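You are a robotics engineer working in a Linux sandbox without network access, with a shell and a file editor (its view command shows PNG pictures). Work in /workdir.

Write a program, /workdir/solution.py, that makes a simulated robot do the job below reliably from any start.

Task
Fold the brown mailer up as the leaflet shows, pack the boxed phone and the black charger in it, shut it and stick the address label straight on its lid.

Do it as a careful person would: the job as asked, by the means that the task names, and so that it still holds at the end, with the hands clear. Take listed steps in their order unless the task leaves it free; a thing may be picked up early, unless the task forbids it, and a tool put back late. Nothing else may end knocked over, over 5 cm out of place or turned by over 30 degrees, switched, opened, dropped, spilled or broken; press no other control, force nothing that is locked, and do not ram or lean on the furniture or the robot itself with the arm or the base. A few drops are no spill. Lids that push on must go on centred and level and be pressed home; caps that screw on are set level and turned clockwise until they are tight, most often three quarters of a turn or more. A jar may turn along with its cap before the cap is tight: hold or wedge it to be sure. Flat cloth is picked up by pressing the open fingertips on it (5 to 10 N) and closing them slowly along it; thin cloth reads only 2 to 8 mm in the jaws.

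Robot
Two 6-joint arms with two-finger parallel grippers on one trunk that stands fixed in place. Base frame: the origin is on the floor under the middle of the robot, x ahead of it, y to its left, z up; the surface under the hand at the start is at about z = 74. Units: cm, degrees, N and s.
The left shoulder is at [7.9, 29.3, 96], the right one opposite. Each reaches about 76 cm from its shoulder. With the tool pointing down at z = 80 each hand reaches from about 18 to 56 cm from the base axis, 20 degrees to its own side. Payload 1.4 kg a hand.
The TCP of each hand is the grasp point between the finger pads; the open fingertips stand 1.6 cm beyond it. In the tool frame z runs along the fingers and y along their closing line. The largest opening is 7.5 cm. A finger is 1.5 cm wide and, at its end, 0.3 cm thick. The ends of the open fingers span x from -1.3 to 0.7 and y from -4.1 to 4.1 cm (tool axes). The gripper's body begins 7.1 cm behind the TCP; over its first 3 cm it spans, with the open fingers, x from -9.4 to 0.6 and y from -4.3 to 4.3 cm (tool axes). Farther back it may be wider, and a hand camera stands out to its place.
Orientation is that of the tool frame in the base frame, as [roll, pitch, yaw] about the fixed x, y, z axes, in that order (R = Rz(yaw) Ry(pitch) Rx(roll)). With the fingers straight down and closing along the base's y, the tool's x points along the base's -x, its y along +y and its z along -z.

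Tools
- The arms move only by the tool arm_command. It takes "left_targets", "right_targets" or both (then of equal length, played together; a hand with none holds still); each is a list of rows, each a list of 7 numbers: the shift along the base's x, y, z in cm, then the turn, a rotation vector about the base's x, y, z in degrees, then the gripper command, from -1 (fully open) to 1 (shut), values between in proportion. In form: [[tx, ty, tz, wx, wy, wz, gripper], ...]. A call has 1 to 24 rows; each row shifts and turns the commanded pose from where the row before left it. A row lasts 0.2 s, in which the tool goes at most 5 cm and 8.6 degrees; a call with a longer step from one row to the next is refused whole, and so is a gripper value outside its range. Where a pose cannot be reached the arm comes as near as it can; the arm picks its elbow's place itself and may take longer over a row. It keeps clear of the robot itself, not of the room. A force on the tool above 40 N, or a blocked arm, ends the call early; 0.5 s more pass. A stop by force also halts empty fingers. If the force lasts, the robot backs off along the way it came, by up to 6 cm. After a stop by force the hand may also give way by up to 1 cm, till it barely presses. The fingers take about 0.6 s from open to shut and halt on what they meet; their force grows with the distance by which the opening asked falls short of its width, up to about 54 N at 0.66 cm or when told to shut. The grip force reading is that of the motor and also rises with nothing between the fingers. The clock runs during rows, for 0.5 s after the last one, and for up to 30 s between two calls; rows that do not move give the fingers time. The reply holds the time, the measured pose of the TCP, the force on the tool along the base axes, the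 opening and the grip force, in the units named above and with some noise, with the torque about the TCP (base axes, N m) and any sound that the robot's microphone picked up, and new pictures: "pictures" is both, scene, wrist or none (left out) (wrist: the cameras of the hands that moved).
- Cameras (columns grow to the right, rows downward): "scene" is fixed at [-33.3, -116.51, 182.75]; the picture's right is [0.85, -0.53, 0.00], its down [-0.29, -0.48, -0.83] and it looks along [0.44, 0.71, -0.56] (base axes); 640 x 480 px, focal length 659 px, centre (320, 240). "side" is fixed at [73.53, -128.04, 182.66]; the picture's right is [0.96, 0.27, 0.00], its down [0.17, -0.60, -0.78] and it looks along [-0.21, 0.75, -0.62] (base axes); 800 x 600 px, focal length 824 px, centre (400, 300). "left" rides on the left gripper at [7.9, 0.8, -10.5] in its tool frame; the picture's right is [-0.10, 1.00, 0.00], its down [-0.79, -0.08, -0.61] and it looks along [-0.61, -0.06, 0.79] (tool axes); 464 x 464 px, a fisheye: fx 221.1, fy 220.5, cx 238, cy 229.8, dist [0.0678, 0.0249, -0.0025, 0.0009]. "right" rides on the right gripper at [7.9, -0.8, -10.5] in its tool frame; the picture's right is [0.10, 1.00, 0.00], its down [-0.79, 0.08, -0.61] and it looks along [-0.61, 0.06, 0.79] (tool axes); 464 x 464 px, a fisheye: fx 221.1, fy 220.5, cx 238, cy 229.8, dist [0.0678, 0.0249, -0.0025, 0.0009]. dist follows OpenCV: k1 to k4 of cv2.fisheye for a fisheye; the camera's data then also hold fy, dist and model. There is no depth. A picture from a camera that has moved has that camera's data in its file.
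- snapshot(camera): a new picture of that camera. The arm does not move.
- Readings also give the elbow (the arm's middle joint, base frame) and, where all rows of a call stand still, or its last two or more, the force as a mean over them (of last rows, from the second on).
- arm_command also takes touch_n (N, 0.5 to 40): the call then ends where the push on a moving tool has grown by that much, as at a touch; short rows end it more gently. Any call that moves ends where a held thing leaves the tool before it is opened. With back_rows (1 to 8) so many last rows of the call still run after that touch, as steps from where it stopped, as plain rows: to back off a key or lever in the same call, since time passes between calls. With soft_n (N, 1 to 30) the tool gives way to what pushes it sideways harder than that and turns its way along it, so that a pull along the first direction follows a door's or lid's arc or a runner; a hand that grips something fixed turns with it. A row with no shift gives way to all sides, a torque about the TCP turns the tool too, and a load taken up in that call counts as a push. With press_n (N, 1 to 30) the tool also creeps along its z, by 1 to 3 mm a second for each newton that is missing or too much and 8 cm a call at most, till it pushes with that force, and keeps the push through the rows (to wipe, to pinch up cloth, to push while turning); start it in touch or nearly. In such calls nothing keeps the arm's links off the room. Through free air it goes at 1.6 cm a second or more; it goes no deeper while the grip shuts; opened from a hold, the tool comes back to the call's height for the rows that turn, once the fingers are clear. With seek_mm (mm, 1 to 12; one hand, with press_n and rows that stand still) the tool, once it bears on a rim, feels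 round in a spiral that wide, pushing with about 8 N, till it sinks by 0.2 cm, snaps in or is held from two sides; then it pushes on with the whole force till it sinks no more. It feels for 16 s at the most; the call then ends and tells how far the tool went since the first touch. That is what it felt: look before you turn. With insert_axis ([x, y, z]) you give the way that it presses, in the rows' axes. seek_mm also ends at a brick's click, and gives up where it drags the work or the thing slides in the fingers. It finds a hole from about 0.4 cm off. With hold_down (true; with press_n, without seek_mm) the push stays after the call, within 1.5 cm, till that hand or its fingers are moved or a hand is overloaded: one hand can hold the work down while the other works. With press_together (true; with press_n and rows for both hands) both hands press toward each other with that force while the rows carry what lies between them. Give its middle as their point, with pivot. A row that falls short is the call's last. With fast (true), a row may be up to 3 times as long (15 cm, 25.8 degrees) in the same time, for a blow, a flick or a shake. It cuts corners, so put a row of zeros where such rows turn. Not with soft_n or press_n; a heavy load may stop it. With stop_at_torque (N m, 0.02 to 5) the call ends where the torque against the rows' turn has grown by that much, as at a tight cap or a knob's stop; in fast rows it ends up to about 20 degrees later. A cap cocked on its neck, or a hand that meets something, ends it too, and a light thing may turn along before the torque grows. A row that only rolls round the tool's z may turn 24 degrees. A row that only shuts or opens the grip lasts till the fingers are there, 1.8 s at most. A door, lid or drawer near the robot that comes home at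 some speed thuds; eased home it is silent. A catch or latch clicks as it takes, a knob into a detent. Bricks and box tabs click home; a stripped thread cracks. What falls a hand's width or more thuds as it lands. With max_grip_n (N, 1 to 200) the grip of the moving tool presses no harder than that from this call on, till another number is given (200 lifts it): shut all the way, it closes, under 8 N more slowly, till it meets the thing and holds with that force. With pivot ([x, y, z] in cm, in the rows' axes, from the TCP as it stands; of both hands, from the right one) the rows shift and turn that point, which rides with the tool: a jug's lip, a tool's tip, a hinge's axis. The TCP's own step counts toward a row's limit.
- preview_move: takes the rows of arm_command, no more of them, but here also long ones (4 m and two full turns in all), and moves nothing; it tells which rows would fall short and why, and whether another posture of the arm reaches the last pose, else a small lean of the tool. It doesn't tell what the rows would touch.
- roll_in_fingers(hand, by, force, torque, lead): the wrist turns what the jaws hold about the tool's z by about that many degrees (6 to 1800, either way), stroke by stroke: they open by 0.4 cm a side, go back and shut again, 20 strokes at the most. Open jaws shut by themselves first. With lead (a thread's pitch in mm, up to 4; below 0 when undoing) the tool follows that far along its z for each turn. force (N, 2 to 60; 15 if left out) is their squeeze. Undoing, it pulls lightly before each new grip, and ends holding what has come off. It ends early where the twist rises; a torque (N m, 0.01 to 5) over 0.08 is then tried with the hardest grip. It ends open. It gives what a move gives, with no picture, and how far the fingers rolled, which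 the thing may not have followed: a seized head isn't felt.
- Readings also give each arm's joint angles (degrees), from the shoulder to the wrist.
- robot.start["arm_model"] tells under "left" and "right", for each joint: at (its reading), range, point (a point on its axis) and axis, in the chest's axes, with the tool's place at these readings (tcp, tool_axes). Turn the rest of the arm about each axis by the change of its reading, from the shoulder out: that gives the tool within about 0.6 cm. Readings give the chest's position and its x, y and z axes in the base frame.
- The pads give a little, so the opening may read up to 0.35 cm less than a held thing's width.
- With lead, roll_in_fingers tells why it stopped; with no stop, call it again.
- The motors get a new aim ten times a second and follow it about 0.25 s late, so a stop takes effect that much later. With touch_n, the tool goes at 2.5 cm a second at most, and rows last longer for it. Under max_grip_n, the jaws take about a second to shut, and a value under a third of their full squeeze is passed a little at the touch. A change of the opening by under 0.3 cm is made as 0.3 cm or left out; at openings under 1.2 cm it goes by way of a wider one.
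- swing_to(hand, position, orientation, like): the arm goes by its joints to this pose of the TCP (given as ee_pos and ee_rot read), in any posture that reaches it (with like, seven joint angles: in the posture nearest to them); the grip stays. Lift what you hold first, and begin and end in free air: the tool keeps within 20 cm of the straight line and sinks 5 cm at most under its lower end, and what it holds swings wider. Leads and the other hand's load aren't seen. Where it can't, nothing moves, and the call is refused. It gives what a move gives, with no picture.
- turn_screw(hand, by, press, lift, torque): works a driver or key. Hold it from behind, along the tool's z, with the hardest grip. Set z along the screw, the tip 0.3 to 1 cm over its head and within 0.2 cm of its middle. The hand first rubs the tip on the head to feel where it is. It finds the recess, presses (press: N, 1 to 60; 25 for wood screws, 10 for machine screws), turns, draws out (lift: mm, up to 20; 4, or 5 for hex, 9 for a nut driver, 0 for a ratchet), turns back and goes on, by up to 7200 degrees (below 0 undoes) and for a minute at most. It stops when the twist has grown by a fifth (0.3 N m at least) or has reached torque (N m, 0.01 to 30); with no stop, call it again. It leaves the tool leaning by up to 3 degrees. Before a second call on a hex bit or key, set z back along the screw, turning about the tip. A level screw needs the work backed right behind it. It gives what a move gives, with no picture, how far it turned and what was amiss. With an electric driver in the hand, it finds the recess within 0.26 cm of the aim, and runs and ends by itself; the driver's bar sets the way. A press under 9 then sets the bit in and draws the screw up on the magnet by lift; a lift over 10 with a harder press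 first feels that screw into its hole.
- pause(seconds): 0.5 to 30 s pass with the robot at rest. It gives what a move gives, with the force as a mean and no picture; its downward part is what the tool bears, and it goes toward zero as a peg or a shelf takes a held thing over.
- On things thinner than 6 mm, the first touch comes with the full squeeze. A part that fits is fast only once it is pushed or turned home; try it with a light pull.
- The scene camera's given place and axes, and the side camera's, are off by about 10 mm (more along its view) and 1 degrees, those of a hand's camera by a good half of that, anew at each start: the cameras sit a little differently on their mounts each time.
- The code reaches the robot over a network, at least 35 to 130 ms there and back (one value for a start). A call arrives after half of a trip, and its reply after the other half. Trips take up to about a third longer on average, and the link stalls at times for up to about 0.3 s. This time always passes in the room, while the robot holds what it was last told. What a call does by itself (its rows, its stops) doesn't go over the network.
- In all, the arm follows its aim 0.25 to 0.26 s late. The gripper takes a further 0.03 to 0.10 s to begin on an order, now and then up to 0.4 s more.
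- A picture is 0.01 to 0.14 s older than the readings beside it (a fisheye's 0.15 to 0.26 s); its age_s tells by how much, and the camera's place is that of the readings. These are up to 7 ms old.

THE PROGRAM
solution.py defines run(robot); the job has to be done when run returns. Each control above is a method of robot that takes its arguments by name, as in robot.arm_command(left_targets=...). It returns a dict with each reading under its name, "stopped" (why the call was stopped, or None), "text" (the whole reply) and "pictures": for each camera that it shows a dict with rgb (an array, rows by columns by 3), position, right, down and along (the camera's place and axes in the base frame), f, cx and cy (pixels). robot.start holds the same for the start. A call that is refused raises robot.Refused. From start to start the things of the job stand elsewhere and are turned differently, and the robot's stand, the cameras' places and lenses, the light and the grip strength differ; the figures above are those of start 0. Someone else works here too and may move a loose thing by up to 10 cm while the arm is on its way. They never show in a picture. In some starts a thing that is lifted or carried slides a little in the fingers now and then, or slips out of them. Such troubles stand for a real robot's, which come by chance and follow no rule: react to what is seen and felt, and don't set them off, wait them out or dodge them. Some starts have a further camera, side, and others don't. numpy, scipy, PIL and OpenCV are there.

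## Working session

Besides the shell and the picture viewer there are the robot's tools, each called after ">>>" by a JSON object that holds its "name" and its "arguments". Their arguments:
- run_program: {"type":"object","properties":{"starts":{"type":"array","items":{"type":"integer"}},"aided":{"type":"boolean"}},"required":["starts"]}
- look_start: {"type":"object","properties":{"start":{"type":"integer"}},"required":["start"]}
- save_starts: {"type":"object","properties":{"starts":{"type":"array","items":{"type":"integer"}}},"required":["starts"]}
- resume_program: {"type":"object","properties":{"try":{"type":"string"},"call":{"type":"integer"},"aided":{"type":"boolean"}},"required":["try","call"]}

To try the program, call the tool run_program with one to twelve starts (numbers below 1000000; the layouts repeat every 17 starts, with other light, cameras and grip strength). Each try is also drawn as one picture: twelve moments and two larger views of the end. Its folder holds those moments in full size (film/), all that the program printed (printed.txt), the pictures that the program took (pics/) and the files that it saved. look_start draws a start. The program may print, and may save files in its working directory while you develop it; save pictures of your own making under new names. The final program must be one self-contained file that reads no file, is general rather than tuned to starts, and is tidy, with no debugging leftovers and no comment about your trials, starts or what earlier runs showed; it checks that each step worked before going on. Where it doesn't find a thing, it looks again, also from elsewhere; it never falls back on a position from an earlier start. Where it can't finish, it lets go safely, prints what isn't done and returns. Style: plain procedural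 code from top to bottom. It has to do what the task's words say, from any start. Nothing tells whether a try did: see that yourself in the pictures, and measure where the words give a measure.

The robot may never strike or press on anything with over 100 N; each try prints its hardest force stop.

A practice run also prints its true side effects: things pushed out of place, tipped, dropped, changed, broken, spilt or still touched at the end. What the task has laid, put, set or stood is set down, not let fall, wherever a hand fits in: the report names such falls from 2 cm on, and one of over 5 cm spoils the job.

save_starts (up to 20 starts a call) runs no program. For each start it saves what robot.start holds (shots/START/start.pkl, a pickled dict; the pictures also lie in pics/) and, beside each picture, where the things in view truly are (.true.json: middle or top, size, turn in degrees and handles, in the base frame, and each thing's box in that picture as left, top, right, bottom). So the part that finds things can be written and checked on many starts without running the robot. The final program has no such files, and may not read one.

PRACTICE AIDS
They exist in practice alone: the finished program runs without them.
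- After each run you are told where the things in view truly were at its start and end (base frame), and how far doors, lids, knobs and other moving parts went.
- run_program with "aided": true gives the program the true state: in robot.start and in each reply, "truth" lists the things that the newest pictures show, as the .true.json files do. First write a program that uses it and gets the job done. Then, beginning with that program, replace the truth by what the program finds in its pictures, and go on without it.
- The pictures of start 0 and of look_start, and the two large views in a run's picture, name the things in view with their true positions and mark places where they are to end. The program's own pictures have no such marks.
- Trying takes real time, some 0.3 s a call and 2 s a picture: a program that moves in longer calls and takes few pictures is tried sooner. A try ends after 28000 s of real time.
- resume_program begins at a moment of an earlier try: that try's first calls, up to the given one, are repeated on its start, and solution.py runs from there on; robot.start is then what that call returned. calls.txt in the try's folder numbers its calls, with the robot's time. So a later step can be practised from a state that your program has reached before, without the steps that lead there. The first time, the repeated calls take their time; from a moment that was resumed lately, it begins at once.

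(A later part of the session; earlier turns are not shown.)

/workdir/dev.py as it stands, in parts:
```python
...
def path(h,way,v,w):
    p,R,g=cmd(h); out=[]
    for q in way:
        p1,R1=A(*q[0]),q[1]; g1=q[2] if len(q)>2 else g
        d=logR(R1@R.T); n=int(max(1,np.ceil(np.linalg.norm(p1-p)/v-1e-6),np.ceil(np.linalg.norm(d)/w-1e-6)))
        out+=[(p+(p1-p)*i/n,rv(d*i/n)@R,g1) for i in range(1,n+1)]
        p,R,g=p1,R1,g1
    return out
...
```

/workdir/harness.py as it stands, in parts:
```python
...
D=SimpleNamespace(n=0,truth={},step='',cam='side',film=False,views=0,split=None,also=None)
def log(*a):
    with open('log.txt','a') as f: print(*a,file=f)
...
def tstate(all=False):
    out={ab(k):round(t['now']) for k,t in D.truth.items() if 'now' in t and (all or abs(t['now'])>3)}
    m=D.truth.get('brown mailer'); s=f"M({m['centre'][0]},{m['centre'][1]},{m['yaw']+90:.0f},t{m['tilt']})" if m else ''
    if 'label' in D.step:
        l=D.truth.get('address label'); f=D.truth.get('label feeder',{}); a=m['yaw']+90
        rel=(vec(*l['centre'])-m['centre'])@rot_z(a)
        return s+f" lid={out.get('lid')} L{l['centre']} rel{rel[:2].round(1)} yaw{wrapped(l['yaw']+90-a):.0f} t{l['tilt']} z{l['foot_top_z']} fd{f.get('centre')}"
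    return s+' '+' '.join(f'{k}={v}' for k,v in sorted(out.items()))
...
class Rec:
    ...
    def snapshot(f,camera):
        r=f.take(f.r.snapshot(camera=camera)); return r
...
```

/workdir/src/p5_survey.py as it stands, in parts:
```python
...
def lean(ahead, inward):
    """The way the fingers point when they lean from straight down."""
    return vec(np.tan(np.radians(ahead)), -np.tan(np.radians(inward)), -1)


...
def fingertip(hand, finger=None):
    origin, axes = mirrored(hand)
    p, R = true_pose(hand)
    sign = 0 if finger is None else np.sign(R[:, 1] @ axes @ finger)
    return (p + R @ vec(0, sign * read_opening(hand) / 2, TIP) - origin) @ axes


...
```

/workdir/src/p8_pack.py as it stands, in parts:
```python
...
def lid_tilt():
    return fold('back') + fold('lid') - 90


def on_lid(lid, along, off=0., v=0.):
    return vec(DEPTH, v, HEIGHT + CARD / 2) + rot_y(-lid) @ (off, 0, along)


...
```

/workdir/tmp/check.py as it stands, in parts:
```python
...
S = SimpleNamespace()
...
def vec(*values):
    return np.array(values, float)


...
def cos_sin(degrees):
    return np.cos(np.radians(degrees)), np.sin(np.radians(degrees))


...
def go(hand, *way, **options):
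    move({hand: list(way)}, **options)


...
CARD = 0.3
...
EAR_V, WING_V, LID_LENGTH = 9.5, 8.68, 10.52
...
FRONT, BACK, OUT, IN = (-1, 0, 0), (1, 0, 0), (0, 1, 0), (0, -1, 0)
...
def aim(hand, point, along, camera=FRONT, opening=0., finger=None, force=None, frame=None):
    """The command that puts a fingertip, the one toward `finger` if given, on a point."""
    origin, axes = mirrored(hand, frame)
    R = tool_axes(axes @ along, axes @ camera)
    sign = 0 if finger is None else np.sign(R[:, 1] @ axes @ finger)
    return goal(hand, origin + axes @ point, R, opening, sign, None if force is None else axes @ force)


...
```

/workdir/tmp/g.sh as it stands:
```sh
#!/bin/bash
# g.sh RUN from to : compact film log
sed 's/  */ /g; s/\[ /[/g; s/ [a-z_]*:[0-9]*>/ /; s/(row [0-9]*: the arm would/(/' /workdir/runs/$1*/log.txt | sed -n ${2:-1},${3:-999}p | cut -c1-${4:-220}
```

```bash
cd /workdir; sed 's/  */ /g; s/\[ /[/g' runs/137_start179/log.txt | awk '/NOTE/{print} /== 2 /{p=1} /== 3 /{p=0} p' | cut -c1-230 | head -40;  sed 's/  */ /g; s/\[ /[/g' runs/137_start182/log.txt | grep "LOOK find" | head -12
```

```text
NOTE inject 1
 NOTE phone 0.86 [52.7 -26. ] -61 | T [53.4, -25.4, 74.8] 119.0
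 NOTE charger 0.79 [32.9 -33.1] 59 | T [33.8, -31.7, 75.0] 63.0
 NOTE label 0.88 [47.7 37.1] -29 | T [48.0, 37.7, 81.5] -119.0
 NOTE mailer [25.2 3.8] 4 20 right place [33. 0.] [38. 0.] | T M(25.6,4.2,5,t0) 
== 2 fold a back ear @61
#62 fold_back_ear:22>press:62 L[8.2 5.9 3.8] w0.00 g45 F[0 -1 2] 
#63 fold_back_ear:22>press:63 L[7.9 6. 0.3] w0.00 g44 F[0 1 16] 
#64 <lambda>:28>fold_back_ear:23 R[7.9 13.3 4. ] w5.05 g0 F[1 0 1] 
#65 <lambda>:28>fold_back_ear:25 R[7.7 13.6 0.6] w5.05 g0 F[-1 -1 4] 
#66 <lambda>:28>fold_back_ear:26 R[7.3 11.7 0.8] w5.10 g3 F[-2 -8 3] 
#67 <lambda>:28>fold_back_ear:31 R[7.7 7.2 4. ] w5.05 g0 F[0 -1 -1] 
#68 <lambda>:28>fold_back_ear:32 R[8. 13.6 2.2] w5.05 g0 F[-1 -1 0] 
#69 <lambda>:28>fold_back_ear:37 R[7. 11.7 0.5] w5.05 g0 F[1 -1 -1] STOP stopped in row 14 (right hand): the force on the tool passed its limit at 40 N (the readin 
Trouble trying to fold a back ear: stopped in row 14 (right hand): the force on the tool passed its limit at 40 N (the readings are from after the stop); the commanded pose is now the measured one
#70 attempt:66>let_go:52 R[7. 11.6 0.4] w5.05 g0 F[1 0 0] 
#71 attempt:66>let_go:55 R[5.5 11.6 8.6] w5.05 g0 F[1 1 -2] 
#72 attempt:66>let_go:52 L[8. 6.2 0.5] w0.00 g45 F[-1 0 1] 
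#73 attempt:66>let_go:55 L[5.7 7.5 8.4] w0.00 g44 F[0 1 -2] 
#74 look:65>rise:43 L[5.4 7.9 13.4] w0.00 g45 F[-2 1 -1] R[5.3 11.4 13.3] w5.05 g0 F[0 0 -1] 
#75 back_ear_stands:43>look:67 L[4.9 16.7 18.3] w0.00 g44 F[0 0 -1] R[2.9 16.7 18.8] w0.00 g44 F[2 2 1] 
 LOOK 24.9,4.3,3 z0.1 m0.69 1s rbe=15 | T M(25.4,4.6,3,t0) rbe=14
#78 fold_back_ear:22>press:62 L[8.1 6.1 4.2] w0.00 g44 F[-1 0 1] 
#79 fold_back_ear:22>press:63 L[7.6 6.5 0.3] w0.00 g45 F[-1 2 12] 
#80 <lambda>:28>fold_back_ear:23 R[7.7 13.4 4.2] w5.00 g0 F[0 1 2] 
#81 <lambda>:28>fold_back_ear:37 R[7.2 3.9 1.3] w4.97 g0 F[-1 -2 11] 
#82 <lambda>:28>fold_back_ear:38 R[7.7 8.9 9.4] w5.00 g0 F[2 2 -1] 
#83 look:65>rise:43 L[7.6 6.7 13.7] w0.00 g44 F[0 1 -1] R[7.2 9.1 13.3] w5.00 g0 F[0 0 -2] 
#84 back_ear_stands:43>look:67 L[4.8 17. 18.9] w0.00 g44 F[0 0 -1] R[3.1 16.8 19. ] w0.00 g45 F[2 2 1] 
 LOOK 24.9,4.3,2 z0.0 m0.68 1s rbe=95 | T M(25.4,4.6,3,t0) rbe=92
 done cpu 2s M(25.4,4.6,3,t0) rbe=92
NOTE fingers opened pack the phone
 LOOK find charger 0.86 [21.4 -24.8] -92 | T [22.2, -23.7, 75.0] 88.0 0
 LOOK find charger 0.68 [21.2 -25.1] -92 | T [22.2, -23.7, 75.0] 88.0 0
 LOOK find phone 0.92 [36.5 -20.8] -21 | T [37.2, -20.5, 74.8] 160.0 0
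 LOOK find phone 0.91 [36.5 -20.9] -21 | T [37.2, -20.5, 74.8] 160.0 0
 LOOK find charger 0.75 [48.5 -26.7] 0 | T [50.1, -26.1, 75.0] 0.0 0
 LOOK find phone 0.89 [33.4 -24.3] -22 | T [34.1, -24.1, 74.8] 158.0 0
 LOOK find phone 0.91 [33.3 -24.5] -23 | T [34.1, -24.1, 74.8] 158.0 0
 LOOK find phone 0.91 [33.2 -24.4] -23 | T [34.1, -24.1, 74.8] 158.0 0
 LOOK find charger 0.76 [48.5 -26.5] 0 | T [50.1, -26.1, 75.0] 0.0 0
 LOOK find phone 0.86 [34.9 -31. ] 0 | T [35.8, -30.6, 75.0] -180.0 3
 LOOK find phone 0.88 [34.8 -31. ] 1 | T [35.8, -30.6, 75.0] -180.0 3
 LOOK find phone 0.88 [34.8 -30.9] 1 | T [35.8, -30.6, 75.0] -180.0 3
```

```bash
cd /workdir; for d in runs/137_start*; do echo -n "${d: -3}: "; awk '/== 21 /{p=1} /== 22 /{p=0} p' $d/log.txt | grep '^#' | sed -E 's/^#[0-9]+ [a-z_]*:?[0-9]*>?([a-z_]+):([0-9]+).*rel\[ *([-0-9.]+) +([-0-9.]+) *\] yaw([-0-9]+) t([0-9]+).*/\2:\5,t\6/' | tr '\n' ' '; echo; done; grep -n "" src/p8b_label.py | sed -n 136,166p
```

```text
136: 154:-2,t42 154:-2,t41 154:-1,t41 154:-2,t36 154:-2,t36 154:-2,t32 154:-1,t26 154:-1,t24 154:-1,t24 159:-1,t22 160:1,t7 160:1,t6 161:1,t7 162:1,t5 163:1,t4 164:1,t3 168:1,t3 
161: 154:1,t17 154:2,t18 154:2,t18 159:2,t17 160:3,t5 160:3,t2 161:3,t3 162:3,t2 163:3,t2 164:3,t3 168:3,t3 
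171: 154:2,t6 154:2,t5 154:1,t5 154:1,t6 159:1,t7 160:1,t3 160:1,t3 161:1,t3 162:1,t3 163:1,t3 164:1,t3 168:1,t3 
173: 154:1,t9 154:1,t9 154:1,t9 159:1,t9 160:2,t4 160:2,t3 161:2,t3 162:2,t3 163:2,t3 164:2,t3 168:2,t3 
175: 154:1,t6 154:1,t6 154:2,t6 159:2,t6 160:2,t3 160:1,t3 161:2,t3 162:2,t3 163:2,t3 164:2,t3 168:2,t3 
176: 154:1,t2 154:1,t4 154:1,t5 159:1,t5 160:1,t3 160:1,t3 161:1,t3 162:1,t3 163:1,t3 164:1,t3 168:1,t3 
179: 154:0,t12 154:1,t12 159:1,t14 160:0,t11 160:0,t10 161:1,t5 162:1,t5 163:1,t5 164:1,t3 168:1,t3 
180: 154:0,t6 154:0,t5 154:0,t6 154:1,t7 154:1,t7 154:1,t8 154:1,t8 159:1,t7 160:2,t6 160:2,t3 161:3,t4 162:3,t4 163:3,t4 164:3,t3 168:3,t3 
181: 154:2,t30 154:2,t29 154:1,t29 159:1,t28 160:-1,t3 160:-1,t3 161:-1,t3 162:-1,t3 163:-1,t3 164:-1,t3 168:-1,t3 
182: 154:1,t36 154:0,t36 154:0,t33 154:0,t23 154:-1,t14 154:0,t8 159:-1,t3 160:-1,t5 160:-1,t5 161:0,t3 162:0,t3 163:0,t3 164:0,t3 168:0,t3 
184: 154:2,t17 154:1,t16 159:1,t16 160:1,t8 160:1,t8 161:0,t2 162:0,t2 163:0,t2 164:0,t3 168:0,t3 
185: 154:2,t10 154:2,t10 154:1,t10 159:1,t9 160:2,t3 160:2,t3 161:2,t3 162:2,t3 163:2,t3 164:2,t3 168:2,t3 
136:
137:
138:def lay_label():
139:    """The right camera guides the label onto the lid. The right fingertips then pin it there,
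140:    for its glue holds on to the left hand's lower finger."""
141:    if S.label is None and not label_taken():
142:        raise Trouble('the label is not in the fingers')
143:    label, S.label = S.label, None
144:    for _ in range(10):
145:        height = (label.origin - S.lid.origin) @ S.lid.axes[:, 2]
146:        if height > 1.3:
147:            height = np.clip(height - 1.1, 0.7, 1.7 + SIZE['label'][0] / 2 * max(-label.axes[2, 0], 0))
148:        shift = (off_lid(height).origin - label.origin) @ S.lid.axes
149:        turn = rotvec(label.axes.T @ S.lid.axes)
150:        if (abs(shift) < (0.15, 0.6, 0.4)).all() and abs(turn[2]) < 1:
151:            break
152:        turn[1] = min(max(turn[1] + 4, FLATTEST - finger_slope()), 0)
153:        shift, turn = S.lid.axes @ (shift * (0.8, 0.8, 0.9)), S.lid.axes @ (turn * (0.6, 0.8, 0.8))
154:        go('left', shifted(turned(S.command['left'], label.origin, turn), shift), speed=1, rest=2)
155:        expected = SimpleNamespace(origin=label.origin + shift, axes=rot(turn) @ label.axes)
156:        label = see_label(expected, finger_slope(), (0, -10))
157:        if label is None:
158:            raise Trouble('the label was lost from sight')
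159:    go('left', above(S.command['left'], S.lid.origin[2] - label.origin[2]), speed=0.4, rest=1)
160:    go('right', over_lid(1.8, -1, 1.5), over_lid(1.8, -1, 0), over_lid(1.8, -1, 0, 9), speed=0.6, rest=3)
161:    grip('left', 1.5)
162:    go('left', shifted(S.command['left'], S.lid.axes[:, 0] * -3), speed=0.5, rest=1)
163:    go('left', shifted(S.command['left'], S.lid.axes[:, 0] * -1 + UP * 7), speed=1.5)
164:    go('right', over_lid(1.8, -1, 0), over_lid(1.8, -1, 3), speed=1.5)
165:
166:
```

```bash
cd /workdir; cat > solution.py <<'E'
import sys; sys.path.insert(0,'/workdir')
import harness
from harness import *
def lead():
    hand='right'
    def pose(out, height, tilt, force=None):
        return aim(hand, (7.8, EAR_V + out, height), lean(12, tilt), opening=5, finger=OUT, force=force)
    way = [pose(6.3, 0.3, 25), pose(4.2, 0.5, 25), pose(3.3, 1.2, 25, (0, -2, 0))]
    for angle in range(40, 161, 20):
        c, s = cos_sin(angle)
        way.append(pose(3.6 * c, 3.6 * s + CARD, 25 - 0.06 * angle, (0, -1.5 * s, 1.5 * c)))
    S.robot.snapshot(camera=D.cam); log(tstate())
    for p in way:
        go(hand,p,speed=1.5); log('   finger',fingertip(hand,OUT))
def run(robot):
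    harness.run(robot,until=1,film=(2,),resume='137_start179',at=68,start=5,lead=lead)
E
grep -c "fold_back_ear:22" runs/13[37]_start*/log.txt | tr '\n' ' '
```

```text
runs/133_start136/log.txt:4 runs/133_start137/log.txt:4 runs/133_start138/log.txt:4 runs/133_start139/log.txt:4 runs/133_start140/log.txt:5 runs/133_start141/log.txt:6 runs/133_start142/log.txt:4 runs/133_start145/log.txt:4 runs/133_start146/log.txt:4 runs/133_start148/log.txt:0 runs/133_start150/log.txt:4 runs/133_start152/log.txt:4 runs/137_start136/log.txt:4 runs/137_start161/log.txt:4 runs/137_start171/log.txt:4 runs/137_start173/log.txt:4 runs/137_start175/log.txt:4 runs/137_start176/log.txt:4 runs/137_start179/log.txt:6 runs/137_start180/log.txt:4 runs/137_start181/log.txt:4 runs/137_start182/log.txt:5 runs/137_start184/log.txt:4 runs/137_start185/log.txt:4 
```

>>> {"name": "resume_program", "arguments": {"try": "137_start179", "call": 68, "aided": true}}

```text
start 179: the program ran to its end; ended at 104 s after 22 calls; force stops 0; side effects: parcel back is still touched; parcel right back ear is still touched; picture: runs/138_start179/film.png
truly, at the start (base frame, cm): brown mailer middle [25.6, 4.2, 74.1], turned -85.0 degrees; boxed phone middle [53.4, -25.4, 74.8], turned 119.0 degrees; brown mailer inside top [26.0, 4.2, 74.3], turned -85.0 degrees; black charger middle [33.8, -31.7, 75.0], turned 63.0 degrees; address label middle [48.0, 37.7, 81.5], turned -119.0 degrees; brown mailer left back ear middle [33.1, 16.7, 74.1], turned to 0.0 degrees (shut 90.0, open 0.0); brown mailer left outer wall middle [24.5, 17.2, 74.1], turned to -0.0 degrees (shut 90.0, open 0.0); brown mailer back wall middle [34.2, 4.9, 74.1], turned to -0.0 degrees (shut 90.0, open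 0.0); brown mailer left wall top middle [24.2, 20.8, 74.1], turned to 0.0 degrees (shut 90.0, open 0.0); brown mailer left lid wing middle [41.8, 16.6, 74.1], turned to 0.0 degrees (shut 90.0, open 0.0); brown mailer lid middle [42.7, 5.6, 74.1], turned to -0.0 degrees (shut 90.0, open 0.0); brown mailer left inner wall middle [24.0, 24.3, 74.1], turned to 0.0 degrees (shut 90.0, open 0.0); brown mailer left front ear middle [16.2, 15.3, 74.1], turned to -0.0 degrees (shut 90.0, open 0.0); brown mailer front wall middle [17.0, 3.5, 74.1], turned to -0.0 degrees (shut 90.0, open 0.0); brown mailer right inner wall middle [27.2, -16.0, 74.1], turned to 0.0 degrees (shut 90.0, open 0.0); brown mailer right wall top middle [27.0, -12.4, 74.1], turned to 0.0 degrees (shut 90.0, open 0.0)
truly, at the end (base frame, cm): brown mailer middle [25.3, 5.0, 74.2], turned -87.0 degrees; boxed phone middle [53.4, -25.4, 74.8], turned 119.0 degrees; brown mailer inside top [25.7, 5.0, 74.3], turned -87.0 degrees; black charger middle [33.8, -31.7, 75.0], turned 63.0 degrees; address label middle [48.0, 37.7, 81.5], turned -119.0 degrees; brown mailer right back ear middle [34.4, -6.5, 74.3], turned to 4.1 degrees (shut 90.0, open 0.0); brown mailer left back ear middle [33.2, 17.3, 74.2], turned to 0.3 degrees (shut 90.0, open 0.0); brown mailer back wall middle [34.0, 5.4, 74.1], turned to 0.1 degrees (shut 90.0, open 0.0); brown mailer right outer wall middle [26.0, -8.1, 74.2], turned to 0.1 degrees (shut 90.0, open 0.0); brown mailer right wall top middle [26.1, -11.7, 74.2], turned to -0.0 degrees (shut 90.0, open 0.0); brown mailer right lid wing middle [43.0, -5.3, 74.2], turned to 0.1 degrees (shut 90.0, open 0.0); brown mailer left outer wall middle [24.7, 18.1, 74.2], turned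 to 0.1 degrees (shut 90.0, open 0.0); brown mailer left lid wing middle [41.9, 16.9, 74.2], turned to 0.2 degrees (shut 90.0, open 0.0); brown mailer right inner wall middle [26.3, -15.2, 74.2], turned to -0.0 degrees (shut 90.0, open 0.0); brown mailer lid middle [42.4, 5.8, 74.2], turned to 0.1 degrees (shut 90.0, open 0.0); brown mailer left wall top middle [24.5, 21.7, 74.2], turned to -0.0 degrees (shut 90.0, open 0.0)
truly, parts that move: brown mailer left back ear turns from 90 (shut) to 0 (open) degrees: 0 at the start, 0 to 0.3 on the way, 0.3 at the end; brown mailer left outer wall turns from 90 (shut) to 0 (open) degrees: -0 at the start, -0 to 0.1 on the way, 0.1 at the end; brown mailer back wall turns from 90 (shut) to 0 (open) degrees: -0 at the start, -0 to 0.1 on the way, 0.1 at the end; brown mailer left wall top turns from 90 (shut) to 0 (open) degrees: 0 at the start, 0 to 0 on the way, -0 at the end; brown mailer left lid wing turns from 90 (shut) to 0 (open) degrees: 0 at the start, 0 to 0.2 on the way, 0.2 at the end; brown mailer lid turns from 90 (shut) to 0 (open) degrees: -0 at the start, -0 to 0.1 on the way, 0.1 at the end; brown mailer left inner wall turns from 90 (shut) to 0 (open) degrees: 0 at the start, 0 to 0 on the way, -0 at the end; brown mailer left front ear turns from 90 (shut) to 0 (open) degrees: -0 at the start, -0 to -0 on the way, 0 at the end
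end crease the back wall M(25.3,5.0,3,t0) rbe=4
```

```bash
cd /workdir; cp tmp/built_keep.py solution.py; tmp/g.sh 138_ 1 40 200
```

```text
at 68
resumed 5 14.1
M(25.6,4.2,5,t0) rbe=4
#70 L[7.9 6.1 0.3] w0.00 g45 F[0 2 16] R[8. 13.6 1.5] w5.05 g0 F[0 1 2] M(25.6,4.2,5,t0) rbe=4
 finger [7.99 15.93 0.44]
#72 L[7.9 6.1 0.3] w0.00 g45 F[0 0 16] R[7.5 12.1 1.4] w5.05 g1 F[-1 -3 2] M(25.6,4.2,5,t0) rbe=4
 finger [7.48 14.41 0.35]
#74 L[7.9 6.1 0.3] w0.00 g44 F[-1 0 16] R[7.5 11.9 1.6] w5.10 g2 F[0 -6 -1] M(25.6,4.2,5,t0) rbe=6
 finger [7.47 14.25 0.59]
#76 L[7.9 6.1 0.3] w0.00 g44 F[-1 0 16] R[7.5 11.6 2.7] w5.08 g2 F[0 -5 -3] M(25.6,4.2,5,t0) rbe=20
 finger [7.5 14. 1.79]
#78 L[7.9 6.1 0.3] w0.00 g44 F[-1 -1 16] R[7.5 11.3 3.2] w5.10 g2 F[0 -7 0] M(25.6,4.2,5,t0) rbe=28
 finger [7.49 13.7 2.41]
#80 L[7.9 6.1 0.3] w0.00 g45 F[-1 1 16] R[7.6 10.7 3.7] w5.10 g3 F[0 -9 4] M(25.6,4.2,5,t0) rbe=37
 finger [7.5 13.21 3.06]
#82 L[7.9 6.1 0.3] w0.00 g45 F[0 1 16] R[7.5 10.2 4.1] w5.10 g4 F[-2 -10 7] M(25.6,4.2,5,t0) rbe=46
 finger [7.5 12.66 3.6 ]
#84 L[7.9 6.1 0.3] w0.00 g44 F[0 1 17] R[7.5 9.8 4.2] w5.12 g4 F[-1 -12 10] M(25.6,4.2,5,t0) rbe=50
 finger [7.49 12.32 3.81]
#86 L[7.9 6.1 0.3] w0.00 g44 F[-1 2 17] R[7.5 11. 2.3] w5.15 g6 F[1 -13 6] M(25.6,4.2,5,t0) rbe=25
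 finger [7.46 13.52 2.13]
#88 L[7.8 6.4 0.3] w0.00 g45 F[0 2 16] R[6.9 10.8 0.5] w5.15 g5 F[0 -13 2] M(25.3,5.0,3,t0) rbe=4
 finger [6.81 13.39 0.44]
```

```bash
cd /workdir; cat > tmp/lk.py <<'E'
import glob,re,sys
import numpy as np
np.set_printoptions(precision=1,suppress=True,linewidth=250)
for d in sorted(sum((glob.glob(f'/workdir/runs/{p}*') for p in sys.argv[1:]),[])):
    rows={};step=None
    for l in open(d+'/log.txt'):
        m=re.match(r'== (\d+)',l)
        if m: step=int(m[1])
        m=re.match(r'\s+LOOK ([-\d.]+),([-\d.]+),([-\d]+) z\S+ m([\d.]+).*T M\(([-\d.]+),([-\d.]+),([-\d]+)',l)
        if m:
            v=list(map(float,m.groups())); rows[step]=(v[0]-v[4],v[1]-v[5],v[2]-v[6],v[3])
    if 18 in rows: print(d[-12:],' '.join(f'{s}:{rows[s][0]:+.1f},{rows[s][1]:+.1f},{rows[s][2]:+.0f}({rows[s][3]:.2f})' for s in (5,9,11,12,13,14,16,18)))
E
python tmp/lk.py 133_ 137_; grep -h "fold_wing:88" runs/13[37]_*/log.txt | sed 's/  */ /g; s/\[ /[/g' | awk '{printf "%s %s %s %s | ", $3,$4,$5,$6} NR%6==0{print ""}'
```

```text
133_start136 5:+0.1,-0.1,-1(0.74) 9:-0.2,+0.0,+0(0.71) 11:-0.1,+0.1,-1(0.58) 12:-0.1,-0.1,+0(0.57) 13:-0.1,-0.2,+0(0.57) 14:+0.0,-0.2,+0(0.59) 16:+0.0,-0.2,+0(0.61) 18:+0.0,-0.1,+0(0.65)
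133_start137 5:-0.8,+0.7,+1(0.73) 9:-1.1,+0.9,+2(0.68) 11:-1.0,+0.8,+2(0.52) 12:-1.0,+0.6,+2(0.50) 13:-1.0,+0.6,+2(0.49) 14:-0.9,+0.6,+2(0.53) 16:-0.8,+0.7,+2(0.51) 18:-0.8,+0.7,+1(0.58)
133_start138 5:+0.4,+0.1,-0(0.78) 9:+0.4,+0.2,+0(0.75) 11:+0.3,+0.4,+1(0.61) 12:+0.4,+0.1,+1(0.53) 13:+0.4,+0.1,+1(0.54) 14:+0.5,+0.1,+0(0.56) 16:+0.5,+0.2,+1(0.57) 18:+0.5,+0.2,+0(0.61)
133_start139 5:+0.9,+0.1,+0(0.77) 9:+0.7,+0.2,+0(0.74) 11:+0.9,+0.4,+0(0.59) 12:+0.6,+0.2,+1(0.53) 13:+0.6,+0.1,+1(0.52) 14:+0.7,+0.1,+0(0.56) 16:+0.8,+0.1,+1(0.58) 18:+0.8,+0.1,+0(0.64)
133_start140 5:-0.9,+0.1,+0(0.68) 9:-1.1,+0.2,+1(0.67) 11:-0.8,+0.3,+1(0.58) 12:-1.0,+0.3,+1(0.49) 13:-1.0,+0.3,+1(0.49) 14:-1.0,+0.2,+1(0.52) 16:-0.9,+0.2,+1(0.52) 18:-0.8,+0.3,+1(0.57)
133_start141 5:+1.2,+0.3,+1(0.68) 9:+1.0,+0.3,+1(0.70) 11:+1.2,+0.6,+1(0.59) 12:+1.1,+0.3,+1(0.58) 13:+1.1,+0.3,+1(0.57) 14:+1.1,+0.3,+1(0.58) 16:+1.1,+0.3,+1(0.56) 18:+1.1,+0.4,+1(0.62)
133_start142 5:-0.9,+0.0,+0(0.74) 9:-1.1,+0.0,+0(0.72) 11:-1.3,+0.3,+0(0.62) 12:-1.1,-0.1,+0(0.55) 13:-1.1,+0.0,+0(0.55) 14:-1.0,-0.1,+0(0.58) 16:-0.9,+0.0,+0(0.57) 18:-1.1,+0.0,-1(0.62)
133_start145 5:-0.5,-0.3,+0(0.71) 9:-0.6,-0.4,-1(0.71) 11:-0.7,-0.2,+0(0.61) 12:-0.6,-0.4,-1(0.50) 13:-0.7,-0.4,+0(0.51) 14:-0.5,-0.4,+0(0.54) 16:-0.7,-0.4,+0(0.56) 18:-0.7,-0.4,+0(0.61)
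133_start146 5:-1.4,+0.9,+2(0.70) 9:-1.7,+0.9,+1(0.71) 11:-1.4,+1.2,+2(0.59) 12:-1.6,+0.9,+1(0.55) 13:-1.7,+1.0,+1(0.54) 14:-1.5,+0.9,+1(0.58) 16:-1.6,+1.1,+2(0.59) 18:-1.5,+1.1,+1(0.62)
133_start150 5:-0.4,-0.2,+0(0.73) 9:-0.7,-0.2,+0(0.71) 11:-0.4,+0.1,+0(0.62) 12:-0.5,-0.2,-1(0.56) 13:-0.6,-0.2,+0(0.58) 14:-0.5,-0.2,+0(0.58) 16:-0.5,-0.2,-1(0.58) 18:-0.6,-0.3,-1(0.63)
133_start152 5:+0.7,-0.8,-2(0.75) 9:+0.4,-0.9,-1(0.71) 11:+0.5,-0.6,-2(0.60) 12:+0.4,-0.9,-2(0.56) 13:+0.5,-0.9,-1(0.55) 14:+0.7,-0.8,-2(0.60) 16:+0.6,-0.8,-2(0.58) 18:+0.5,-0.9,-1(0.59)
137_start136 5:+0.1,-0.1,+0(0.74) 9:-0.3,+0.0,-1(0.72) 11:-0.1,+0.0,-1(0.58) 12:-0.2,-0.1,+0(0.57) 13:-0.1,-0.2,+0(0.58) 14:+0.0,-0.1,+0(0.58) 16:+0.0,-0.2,-1(0.59) 18:-0.1,-0.1,+0(0.65)
137_start161 5:+0.6,-0.7,-1(0.74) 9:+0.3,-0.8,-1(0.70) 11:+0.6,-0.6,-1(0.51) 12:+0.5,-0.9,-1(0.57) 13:+0.5,-0.9,-1(0.57) 14:+0.5,-0.8,-1(0.59) 16:+0.6,-0.8,-1(0.60) 18:+0.6,-0.9,-1(0.64)
137_start171 5:-0.8,+0.8,+2(0.70) 9:-1.0,+0.8,+1(0.69) 11:-0.9,+0.6,+2(0.53) 12:-0.9,+0.6,+2(0.52) 13:-0.9,+0.7,+2(0.52) 14:-1.1,+0.6,+2(0.56) 16:-1.0,+0.6,+2(0.56) 18:-1.1,+0.7,+2(0.60)
137_start173 5:+0.7,+0.1,+1(0.78) 9:+0.7,+0.1,+1(0.75) 11:+0.7,+0.5,+0(0.62) 12:+0.7,+0.1,+0(0.54) 13:+0.7,+0.0,+0(0.54) 14:+0.7,+0.0,+0(0.58) 16:+0.7,+0.1,+1(0.62) 18:+0.8,+0.0,+1(0.64)
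137_start175 5:+0.8,+0.3,+1(0.77) 9:+0.9,+0.4,+1(0.72) 11:+0.8,+0.7,+1(0.62) 12:+1.0,+0.4,+1(0.54) 13:+1.0,+0.3,+1(0.54) 14:+1.1,+0.4,+1(0.56) 16:+1.0,+0.4,+1(0.60) 18:+1.0,+0.4,+1(0.61)
137_start176 5:-1.0,+0.0,+0(0.73) 9:-1.3,+0.0,+0(0.70) 11:-1.2,+0.2,+0(0.64) 12:-1.1,+0.0,+0(0.53) 13:-1.4,+0.0,+0(0.54) 14:-1.1,+0.0,+0(0.56) 16:-1.1,+0.0,+0(0.56) 18:-1.0,+0.0,+0(0.60)
137_start179 5:-0.6,-0.4,+0(0.69) 9:-0.8,-0.4,-1(0.67) 11:-0.9,-0.2,+1(0.58) 12:-0.7,-0.4,+0(0.53) 13:-0.7,-0.5,+0(0.53) 14:-0.6,-0.5,+0(0.55) 16:-0.7,-0.4,-1(0.56) 18:-0.4,-0.5,-1(0.60)
137_start180 5:-1.4,+0.9,+2(0.73) 9:-1.7,+0.9,+2(0.72) 11:-1.3,+1.3,+2(0.60) 12:-1.5,+0.9,+2(0.55) 13:-1.6,+0.9,+1(0.55) 14:-1.5,+0.8,+1(0.59) 16:-1.5,+1.0,+1(0.57) 18:-1.6,+1.1,+2(0.65)
137_start181 5:-0.2,-0.9,-2(0.72) 9:-0.5,-0.9,-1(0.70) 11:-0.3,-0.8,-1(0.55) 12:-0.4,-1.0,-1(0.53) 13:-0.4,-1.0,-1(0.54) 14:-0.3,-1.0,-2(0.57) 16:-0.2,-0.9,-1(0.55) 18:-0.2,-1.0,-1(0.59)
137_start182 5:-0.7,-0.2,-0(0.74) 9:-0.8,-0.2,+0(0.74) 11:-0.7,+0.2,+1(0.63) 12:-0.9,-0.3,-1(0.55) 13:-1.0,-0.3,-1(0.54) 14:-0.8,-0.2,+0(0.58) 16:-0.7,-0.1,+0(0.59) 18:-0.8,-0.2,-1(0.62)
137_start184 5:-0.4,-0.2,-1(0.74) 9:-0.6,-0.1,+0(0.69) 11:-0.4,+0.0,+0(0.56) 12:-0.4,-0.3,-1(0.57) 13:-0.4,-0.3,-1(0.57) 14:-0.4,-0.2,-1(0.59) 16:-0.4,-0.2,+0(0.60) 18:-0.4,-0.2,-1(0.62)
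137_start185 5:+0.5,+0.1,+1(0.70) 9:+0.2,+0.2,+0(0.69) 11:+0.4,+0.2,+0(0.59) 12:+0.3,+0.2,+0(0.55) 13:+0.3,+0.2,+0(0.54) 14:+0.5,+0.1,+0(0.55) 16:+0.5,+0.1,+0(0.56) 18:+0.4,+0.2,+0(0.58)
L[5. 5.6 12.3] w0.68 | R[5.3 6. 11.9] w0.56 | L[5.3 5.8 12. ] | R[5.2 5.9 12.2] w0.57 | L[5.4 5.8 12.1] w0.62 | R[5. 5.6 12.3] w0.64 | 
L[5.4 5.7 12.2] w0.65 | R[5.2 6. 12. ] | L[5.3 5.9 12. ] | R[5.2 6.2 11.7] w0.50 | L[5.2 5.7 12.3] w0.64 | R[5.1 6.1 12. ] | 
L[5.2 5.8 12.1] w0.58 | R[5.1 5.9 12. ] | L[5.2 5.8 12.4] w0.60 | R[5. 5.8 12. ] | L[5.2 5.7 12.1] w0.62 | R[5.1 6.1 11.9] w0.47 | 
L[5.2 5.8 12.2] w0.62 | R[5.1 6.2 11.9] w0.56 | L[5.2 6. 11.9] w0.56 | R[4.9 5.8 12.1] w0.65 | L[5.3 5.9 12. ] | R[5.2 6.1 11.9] w0.50 | 
L[5. 5.8 12.1] w0.60 | R[5.2 6. 11.8] w0.58 | L[6.6 6.5 12.5] w0.00 | L[5.5 5.7 12.3] w0.60 | R[5.2 5.9 12.4] w0.55 | L[5.1 5.6 12.4] w0.66 | 
R[5.2 6.1 12. ] | L[5.1 5.7 12.4] w0.65 | R[5. 6. 11.9] w0.60 | L[5.3 5.7 12.1] w0.63 | R[4.9 5.6 12.1] w0.65 | L[5.4 6.1 12. ] | 
R[5.2 6. 12. ] | L[5.1 5.8 12. ] | R[5.9 6.1 12.4] w0.00 | R[5. 5.7 11.8] w0.61 | L[5.3 5.8 12.1] w0.61 | R[5.1 5.9 11.9] w0.61 | 
L[5.1 5.6 12.1] w0.63 | R[5. 6. 11.8] w0.53 | L[5.1 5.7 12.3] w0.67 | R[5.1 6. 12. ] | L[5.2 5.8 12.1] w0.64 | R[5.4 5.9 12.3] w0.60 | 
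```

```bash
cd /workdir; f=$(grep -l "fold_wing:88 R.*w0.00" runs/13[37]_*/log.txt); echo $f; sed 's/  */ /g; s/\[ /[/g' $f | awk '/== 15 /{p=1} /== 16 /{p=0} p' | cut -c1-150; echo; grep -h "take_flap:71\|fold_wing:8[67]" runs/13[37]_*/log.txt | sed 's/  */ /g; s/\[ /[/g; s/^#[0-9]* [a-z_:0-9>]* //; s/ g[0-9]*//' | paste - - - | grep -v "^$" | head -50
```

```text
runs/137_start180/log.txt
== 15 fold the right wing @381
#382 fold_wing:82>take_flap:67 L[4.8 4.8 20.3] w4.98 g0 F[-3 2 -1] 
#383 fold_wing:82>take_flap:68 L[4.9 4.8 20.4] w0.23 g57 F[-1 1 0] 
#384 fold_wing:82>take_flap:71 L[4.9 4.8 20.2] w0.23 g57 F[-3 2 3] 
#385 attempt:66>fold_wing:86 R[8.9 12.4 12.1] w2.01 g0 F[1 -1 0] 
#386 attempt:66>fold_wing:87 R[6.4 7.2 12.3] w1.98 g0 F[1 -6 0] 
#387 attempt:66>fold_wing:88 R[5.9 6.1 12.4] w0.00 g44 F[-2 -4 0] 
#388 attempt:66>fold_wing:89 R[3.2 13.4 12.2] w7.49 g0 F[2 0 -1] 
#389 fold_wing:91>let_go:52 L[4.3 4.8 20.4] w0.23 g57 F[0 0 0] 
#390 fold_wing:91>let_go:54 L[4.4 4.8 20.4] w4.03 g0 F[0 -1 0] 
#391 fold_wing:91>let_go:55 L[3.7 8.4 27.4] w4.03 g0 F[-2 0 -2] 
#392 look:65>rise:43 L[3.8 8.3 27.5] w4.03 g0 F[-1 0 0] R[2.9 13.5 13.3] w7.49 g0 F[0 0 -2] 
#393 wing_stands:96>look:67 L[-3.6 16.7 18.7] w0.00 g43 F[2 -1 0] R[-2.1 17.2 19.1] w0.00 g42 F[-2 0 -2] 
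 LOOK 38.4,-0.5,-5 z-0.1 m0.60 1s bk=90 fw=92 lbe=90 lfe=90 ll=98 lr=82 lw=90 lw=93 rbe=90 rfe=90 rl=98 rr=82 rw=90 rw=33 | T M(39.8,-1.5,-6,t0) bw=91
#396 fold_wing:82>take_flap:67 L[4.5 4.9 20.3] w4.98 g0 F[-2 1 0] 
#397 fold_wing:82>take_flap:68 L[4.6 4.8 20.3] w0.23 g57 F[0 1 1] 
#398 fold_wing:82>take_flap:71 L[4.5 4.9 20.1] w0.23 g57 F[-3 2 4] 
#399 attempt:66>fold_wing:86 R[7.4 13.2 12.8] w4.22 g0 F[-2 0 0] 
#400 attempt:66>fold_wing:87 R[4.4 5.9 11.7] w1.98 g0 F[-2 -3 -1] 
#401 attempt:66>fold_wing:88 R[5. 5.7 11.8] w0.61 g34 F[-4 -3 0] 
#402 attempt:66>fold_wing:89 R[3. 13.2 11.8] w7.49 g0 F[4 1 -1] 
#403 fold_wing:91>let_go:52 L[4.8 5.1 20.3] w0.23 g58 F[-1 1 -1] 
#404 fold_wing:91>let_go:54 L[4.9 5.1 20.4] w4.03 g0 F[-2 2 0] 
#405 fold_wing:91>let_go:55 L[3.9 8.4 27.1] w4.03 g0 F[-1 -1 -3] 
#406 look:65>rise:43 L[4.1 8.3 27.5] w4.03 g0 F[-1 1 -2] R[2.7 13.1 13.3] w7.49 g0 F[-1 0 -3] 
#407 wing_stands:96>look:67 L[-4.1 16.3 18.8] w0.00 g43 F[1 0 0] R[-1.4 17.2 18.9] w0.00 g42 F[-1 -1 0] 
 LOOK 38.2,-0.3,-4 z-0.0 m0.60 1s bk=89 fw=92 lbe=90 lfe=90 ll=98 lr=82 lw=90 lw=93 lid=4 rbe=90 rfe=90 rl=98 rr=82 rw=90 rw=91 | T M(39.8,-1.3,-6,t0)
 done cpu 2s M(39.8,-1.3,-6,t0) bw=91 fw=90 lbe=90 lfe=90 liw=99 llw=93 low=90 lwt=80 rbe=90 rfe=90 riw=98 rlw=92 row=90 rwt=81

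R[5.4 5.4 20.1] w0.22 F[-1 -2 4] 	L[9.3 12.5 11.8] w2.01 F[4 0 0] 	L[4.6 5.6 12.3] w1.95 F[1 2 -1] 
L[5. 4.6 20.2] w0.22 F[-1 2 3] 	R[9.2 12.4 12.9] w2.01 F[1 0 0] 	R[4.8 6.2 12. ] w1.98 F[-2 -3 1] 
R[4.7 4.8 20. ] w0.22 F[-4 -3 4] 	R[5.7 4.7 19.7] w0.21 F[-2 -2 2] 	L[9.5 12.4 11.8] w2.01 F[1 0 0] 
L[4.9 5.8 12. ] w1.98 F[2 2 -1] 	L[4.9 4.7 20.1] w0.21 F[-2 2 5] 	R[8.8 12.4 12. ] w2.01 F[1 0 -1] 
R[4.6 6.1 12.2] w1.95 F[-1 -3 -1] 	R[4.8 5. 20. ] w0.21 F[-2 -1 4] 	R[5.8 4.6 20.1] w0.22 F[-1 -1 4] 
L[9.4 12.3 13. ] w2.00 F[0 1 1] 	L[4.9 6.1 12.1] w1.98 F[0 3 0] 	L[5.4 4.8 19.9] w0.20 F[0 1 5] 
R[9. 12.3 11.8] w2.00 F[2 0 -1] 	R[4.5 5.7 12.2] w1.98 F[-1 -2 0] 	R[4.9 4.9 20.2] w0.22 F[0 -2 4] 
R[5.9 5.1 20.1] w0.20 F[0 -1 6] 	L[9.4 12.3 11.7] w2.00 F[3 0 0] 	L[5. 5.8 12.2] w2.05 F[2 1 -1] 
L[5.4 4.9 20.1] w0.20 F[1 -1 7] 	R[9.2 12.4 12.5] w2.00 F[1 -1 1] 	R[4.7 6.2 12. ] w2.00 F[-2 -2 1] 
R[4.9 4.9 20.2] w0.20 F[-2 -1 4] 	R[5.4 4.9 19.9] w0.21 F[-6 -4 2] 	L[9.1 12.3 11.7] w2.00 F[0 0 -2] 
L[4.9 5.9 12. ] w1.96 F[2 2 1] 	L[5.1 4.7 20.1] w0.21 F[-1 1 4] 	R[9.4 12.3 12.7] w2.00 F[1 0 1] 
R[4.7 6.3 11.7] w1.97 F[-4 -3 0] 	R[4.9 5. 20. ] w0.21 F[-2 -2 6] 	R[5. 4.9 20.2] w0.21 F[-1 -1 4] 
L[9.4 12.4 12.1] w2.00 F[3 0 0] 	L[4.6 5.8 12.3] w1.98 F[0 1 0] 	L[5. 4.8 20.3] w0.21 F[-2 2 5] 
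R[9.1 12.6 12.4] w2.00 F[2 -1 0] 	R[4.6 6.3 12. ] w1.98 F[0 -2 0] 	R[4.6 5. 20. ] w0.21 F[-2 -1 4] 
R[5.3 4.7 20.2] w0.21 F[-3 -2 4] 	L[9.2 12.5 11.7] w2.00 F[3 0 -1] 	L[4.7 5.8 12.2] w1.95 F[1 1 0] 
L[4.9 4.8 20.3] w0.21 F[-2 3 5] 	R[9. 12.2 12. ] w2.00 F[0 0 -1] 	R[4.6 5.9 12.1] w1.97 F[0 -2 0] 
R[4.6 4.9 20. ] w0.21 F[-4 -3 3] 	R[5.3 4.9 20. ] w0.20 F[0 -1 5] 	L[9.1 12.5 11.8] w2.00 F[3 0 0] 
L[4.7 5.9 12.4] w1.98 F[2 2 0] 	L[4.8 4.8 20.3] w0.20 F[-3 2 4] 	R[9. 12.3 13. ] w2.00 F[-2 0 1] 
R[4.4 6.2 12. ] w1.98 F[-2 -2 1] 	R[4.8 5. 20. ] w0.20 F[-1 -1 4] 	R[5.4 4.7 19.9] w0.19 F[-2 -1 4] 
L[9.3 12.5 11.7] w2.01 F[4 0 -1] 	L[4.9 5.8 12.2] w1.98 F[2 2 0] 	L[5.2 4.6 20.2] w0.22 F[-4 3 3] 
R[9. 12.5 12. ] w2.01 F[1 0 0] 	R[4.5 6.3 11.8] w1.98 F[-1 -2 -1] 	R[4.7 4.9 20.1] w0.22 F[-3 -3 2] 
R[5.2 5. 20. ] w0.21 F[-4 -3 2] 	L[9.1 12.4 11.8] w2.00 F[3 0 -1] 	L[4.6 5.8 12.2] w1.97 F[-1 2 1] 
L[4.9 4.9 20.1] w0.21 F[0 1 6] 	R[9.1 12.5 12.5] w2.00 F[1 0 0] 	R[4.6 6.3 11.9] w1.97 F[-1 -4 -1] 
R[4.7 4.9 20. ] w0.21 F[-2 -2 4] 	R[4.9 4.9 20. ] w0.20 F[-2 -1 3] 	L[9.1 12.4 11.8] w2.00 F[2 0 -1] 
L[4.7 6.2 11.8] w1.96 F[2 3 0] 	L[4.7 5.1 20. ] w0.20 F[-2 4 2] 	R[9.2 12.5 12.5] w2.00 F[2 0 0] 
R[4.4 5.9 12.1] w1.98 F[0 -2 0] 	R[4.7 4.8 20. ] w0.20 F[0 -2 4] 	R[5.4 4.8 20.1] w0.22 F[-2 0 4] 
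L[9.5 12.4 11.5] w2.01 F[3 0 -1] 	L[4.8 6. 12. ] w2.05 F[0 2 -1] 	L[4.8 4.7 20.4] w0.22 F[-3 2 3] 
R[8.9 12.2 13. ] w2.01 F[2 0 1] 	R[4.7 6.3 11.9] w1.98 F[-2 -3 2] 	R[4.8 4.8 19.9] w0.22 F[-4 -4 2] 
R[5. 4.9 19.8] w0.22 F[-4 -2 3] 	L[9.5 12.5 12.3] w1.99 F[1 1 0] 	L[4.5 5.9 12.1] w1.97 F[-2 2 0] 
L[4.7 4.7 19.9] w0.22 F[-2 0 3] 	R[9.2 12.4 12.4] w1.99 F[3 -1 0] 	R[4.7 6. 11.8] w1.97 F[2 -2 1] 
R[4.7 4.9 20. ] w0.22 F[-3 -1 4] 	R[5.3 4.8 20. ] w0.20 F[0 1 6] 	L[9.3 12.2 11.8] w2.00 F[0 0 -2] 
L[6.9 6.9 12.6] w2.02 F[4 5 0] 	R[6.1 4.5 20.7] w0.20 F[-3 0 4] 	L[8.2 13.4 12.6] w3.40 F[-2 0 2] 
L[5.1 5.9 12.3] w1.98 F[-1 2 1] 	L[4.7 4.9 20.1] w0.20 F[-4 0 4] 	R[7.6 16.6 18.5] w2.00 F[4 0 2] SHORT row 14 (row 14: joint 4 at its end (1 is at the shoulder); short by 0.6 cm and 3.0 degrees) 
R[8.2 12.6 12. ] w2.00 F[-2 0 -1] 	R[4.7 6. 12.2] w1.98 F[1 -2 -1] 	R[5.2 4.9 20.6] w0.20 F[-1 -3 5] 
R[5.7 5. 19.9] w0.21 F[0 -1 6] 	L[9.4 12.1 11.8] w1.99 F[3 0 -1] 	L[4.7 5.6 12.4] w2.06 F[0 2 0] 
L[5.5 4.6 20.2] w0.21 F[0 1 6] 	R[9.4 12.4 12.6] w1.99 F[0 1 0] 	R[4.8 6.2 11.9] w1.96 F[0 -2 0] 
R[5.1 4.9 20. ] w0.21 F[0 -1 5] 	R[5.1 5.1 19.9] w0.21 F[-2 -3 4] 	L[9.2 12.5 11.9] w2.00 F[4 0 0] 
L[4.6 5.8 12.3] w1.98 F[-1 2 0] 	L[4.8 4.9 20.3] w0.21 F[-2 2 4] 	R[9.2 12.4 12.8] w2.00 F[0 0 0] 
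R[4.5 6.1 11.9] w1.98 F[-3 -3 1] 	R[4.7 5.2 19.6] w0.21 F[-3 -2 2] 	R[5.3 4.6 20.1] w0.21 F[-3 0 5] 
L[9.3 12.4 12. ] w1.99 F[1 1 0] 	L[4.8 5.8 12. ] w1.97 F[-2 2 0] 	L[4.8 4.8 19.9] w0.21 F[-1 1 3] 
R[9. 12.5 12.2] w1.99 F[2 -1 0] 	R[4.4 5.7 12. ] w1.97 F[-2 -3 0] 	R[4.7 4.8 20. ] w0.21 F[-4 -2 3] 
R[5.5 4.9 19.9] w0.20 F[-2 -1 4] 	L[9.1 12.5 11.8] w2.00 F[2 -1 -1] 	L[5. 6.2 12.1] w1.95 F[1 2 0] 
L[5.1 4.9 20.2] w0.20 F[-2 3 4] 	R[9. 12.5 12.8] w2.00 F[1 0 0] 	R[4.7 6.1 11.9] w1.98 F[-1 -1 0] 
R[4.5 4.8 19.9] w0.20 F[-3 -2 3] 	R[5.3 4.8 20. ] w0.23 F[-3 -1 4] 	L[8.9 12.4 12.1] w2.01 F[2 0 -1] 
L[4.8 5.8 12. ] w2.05 F[2 2 0] 	L[4.9 4.8 20.2] w0.23 F[-3 2 3] 	R[8.9 12.4 12.1] w2.01 F[1 -1 0] 
R[6.4 7.2 12.3] w1.98 F[1 -6 0] 	L[4.5 4.9 20.1] w0.23 F[-3 2 4] 	R[7.4 13.2 12.8] w4.22 F[-2 0 0] 
R[4.4 5.9 11.7] w1.98 F[-2 -3 -1] 	R[4.5 5. 19.8] w0.19 F[-3 -2 2] 	R[5.2 4.9 20. ] w0.21 F[-1 -3 4] 
L[9.3 12.8 11.8] w2.00 F[3 1 -1] 	L[4.8 5.8 12.2] w1.97 F[-1 2 -1] 	L[4.9 4.8 20.1] w0.21 F[-2 2 4] 
R[9.3 12.3 13. ] w2.00 F[-1 -1 0] 	R[4.6 6. 11.9] w1.98 F[2 -2 1] 	R[4.9 4.8 19.7] w0.21 F[1 0 5] 
R[5.2 5.1 19.8] w0.21 F[-3 -2 4] 	L[9.1 12.5 12.1] w1.99 F[2 0 -1] 	L[4.7 5.7 12.1] w1.96 F[-1 1 0] 
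```

```bash
cd /workdir; cat > solution.py <<'E'
import sys; sys.path.insert(0,'/workdir')
import harness
from harness import *
def lead():
    hand='left'; lid=lid_tilt(); start=0; D.also='right'
    def pose(angle, opening, push=0., radius=3.7, gap=0.7):
        c, s = cos_sin(angle)
        point = on_lid(lid, 5.85, 0.2 - radius * s + gap * c, WING_V + radius * c + gap * s)
        log('   want',round(angle),point)
        return aim(hand, point, lean(0, 58), OUT, opening, FRONT, vec(-c, -s, 0) * push)
    sweep = [(angle, np.interp(angle, (0, 20, 60, 80, 100, 120, 165), (2, 3, 6.5, 7, 7, 6, 2)),
              np.interp(angle, (0, 20, 100, 120, 165), (0, 1.5, 3, 3, 0))) for angle in np.linspace(start, 165, 11)]
    for s in sweep:
        go(hand,pose(*s),speed=0.9); log('   finger',fingertip(hand,FRONT))
def run(robot):
    harness.run(robot,until=1,film=(2,),resume='137_start171',at=350,start=5,lead=lead)
E
```

```text
(no output)
```

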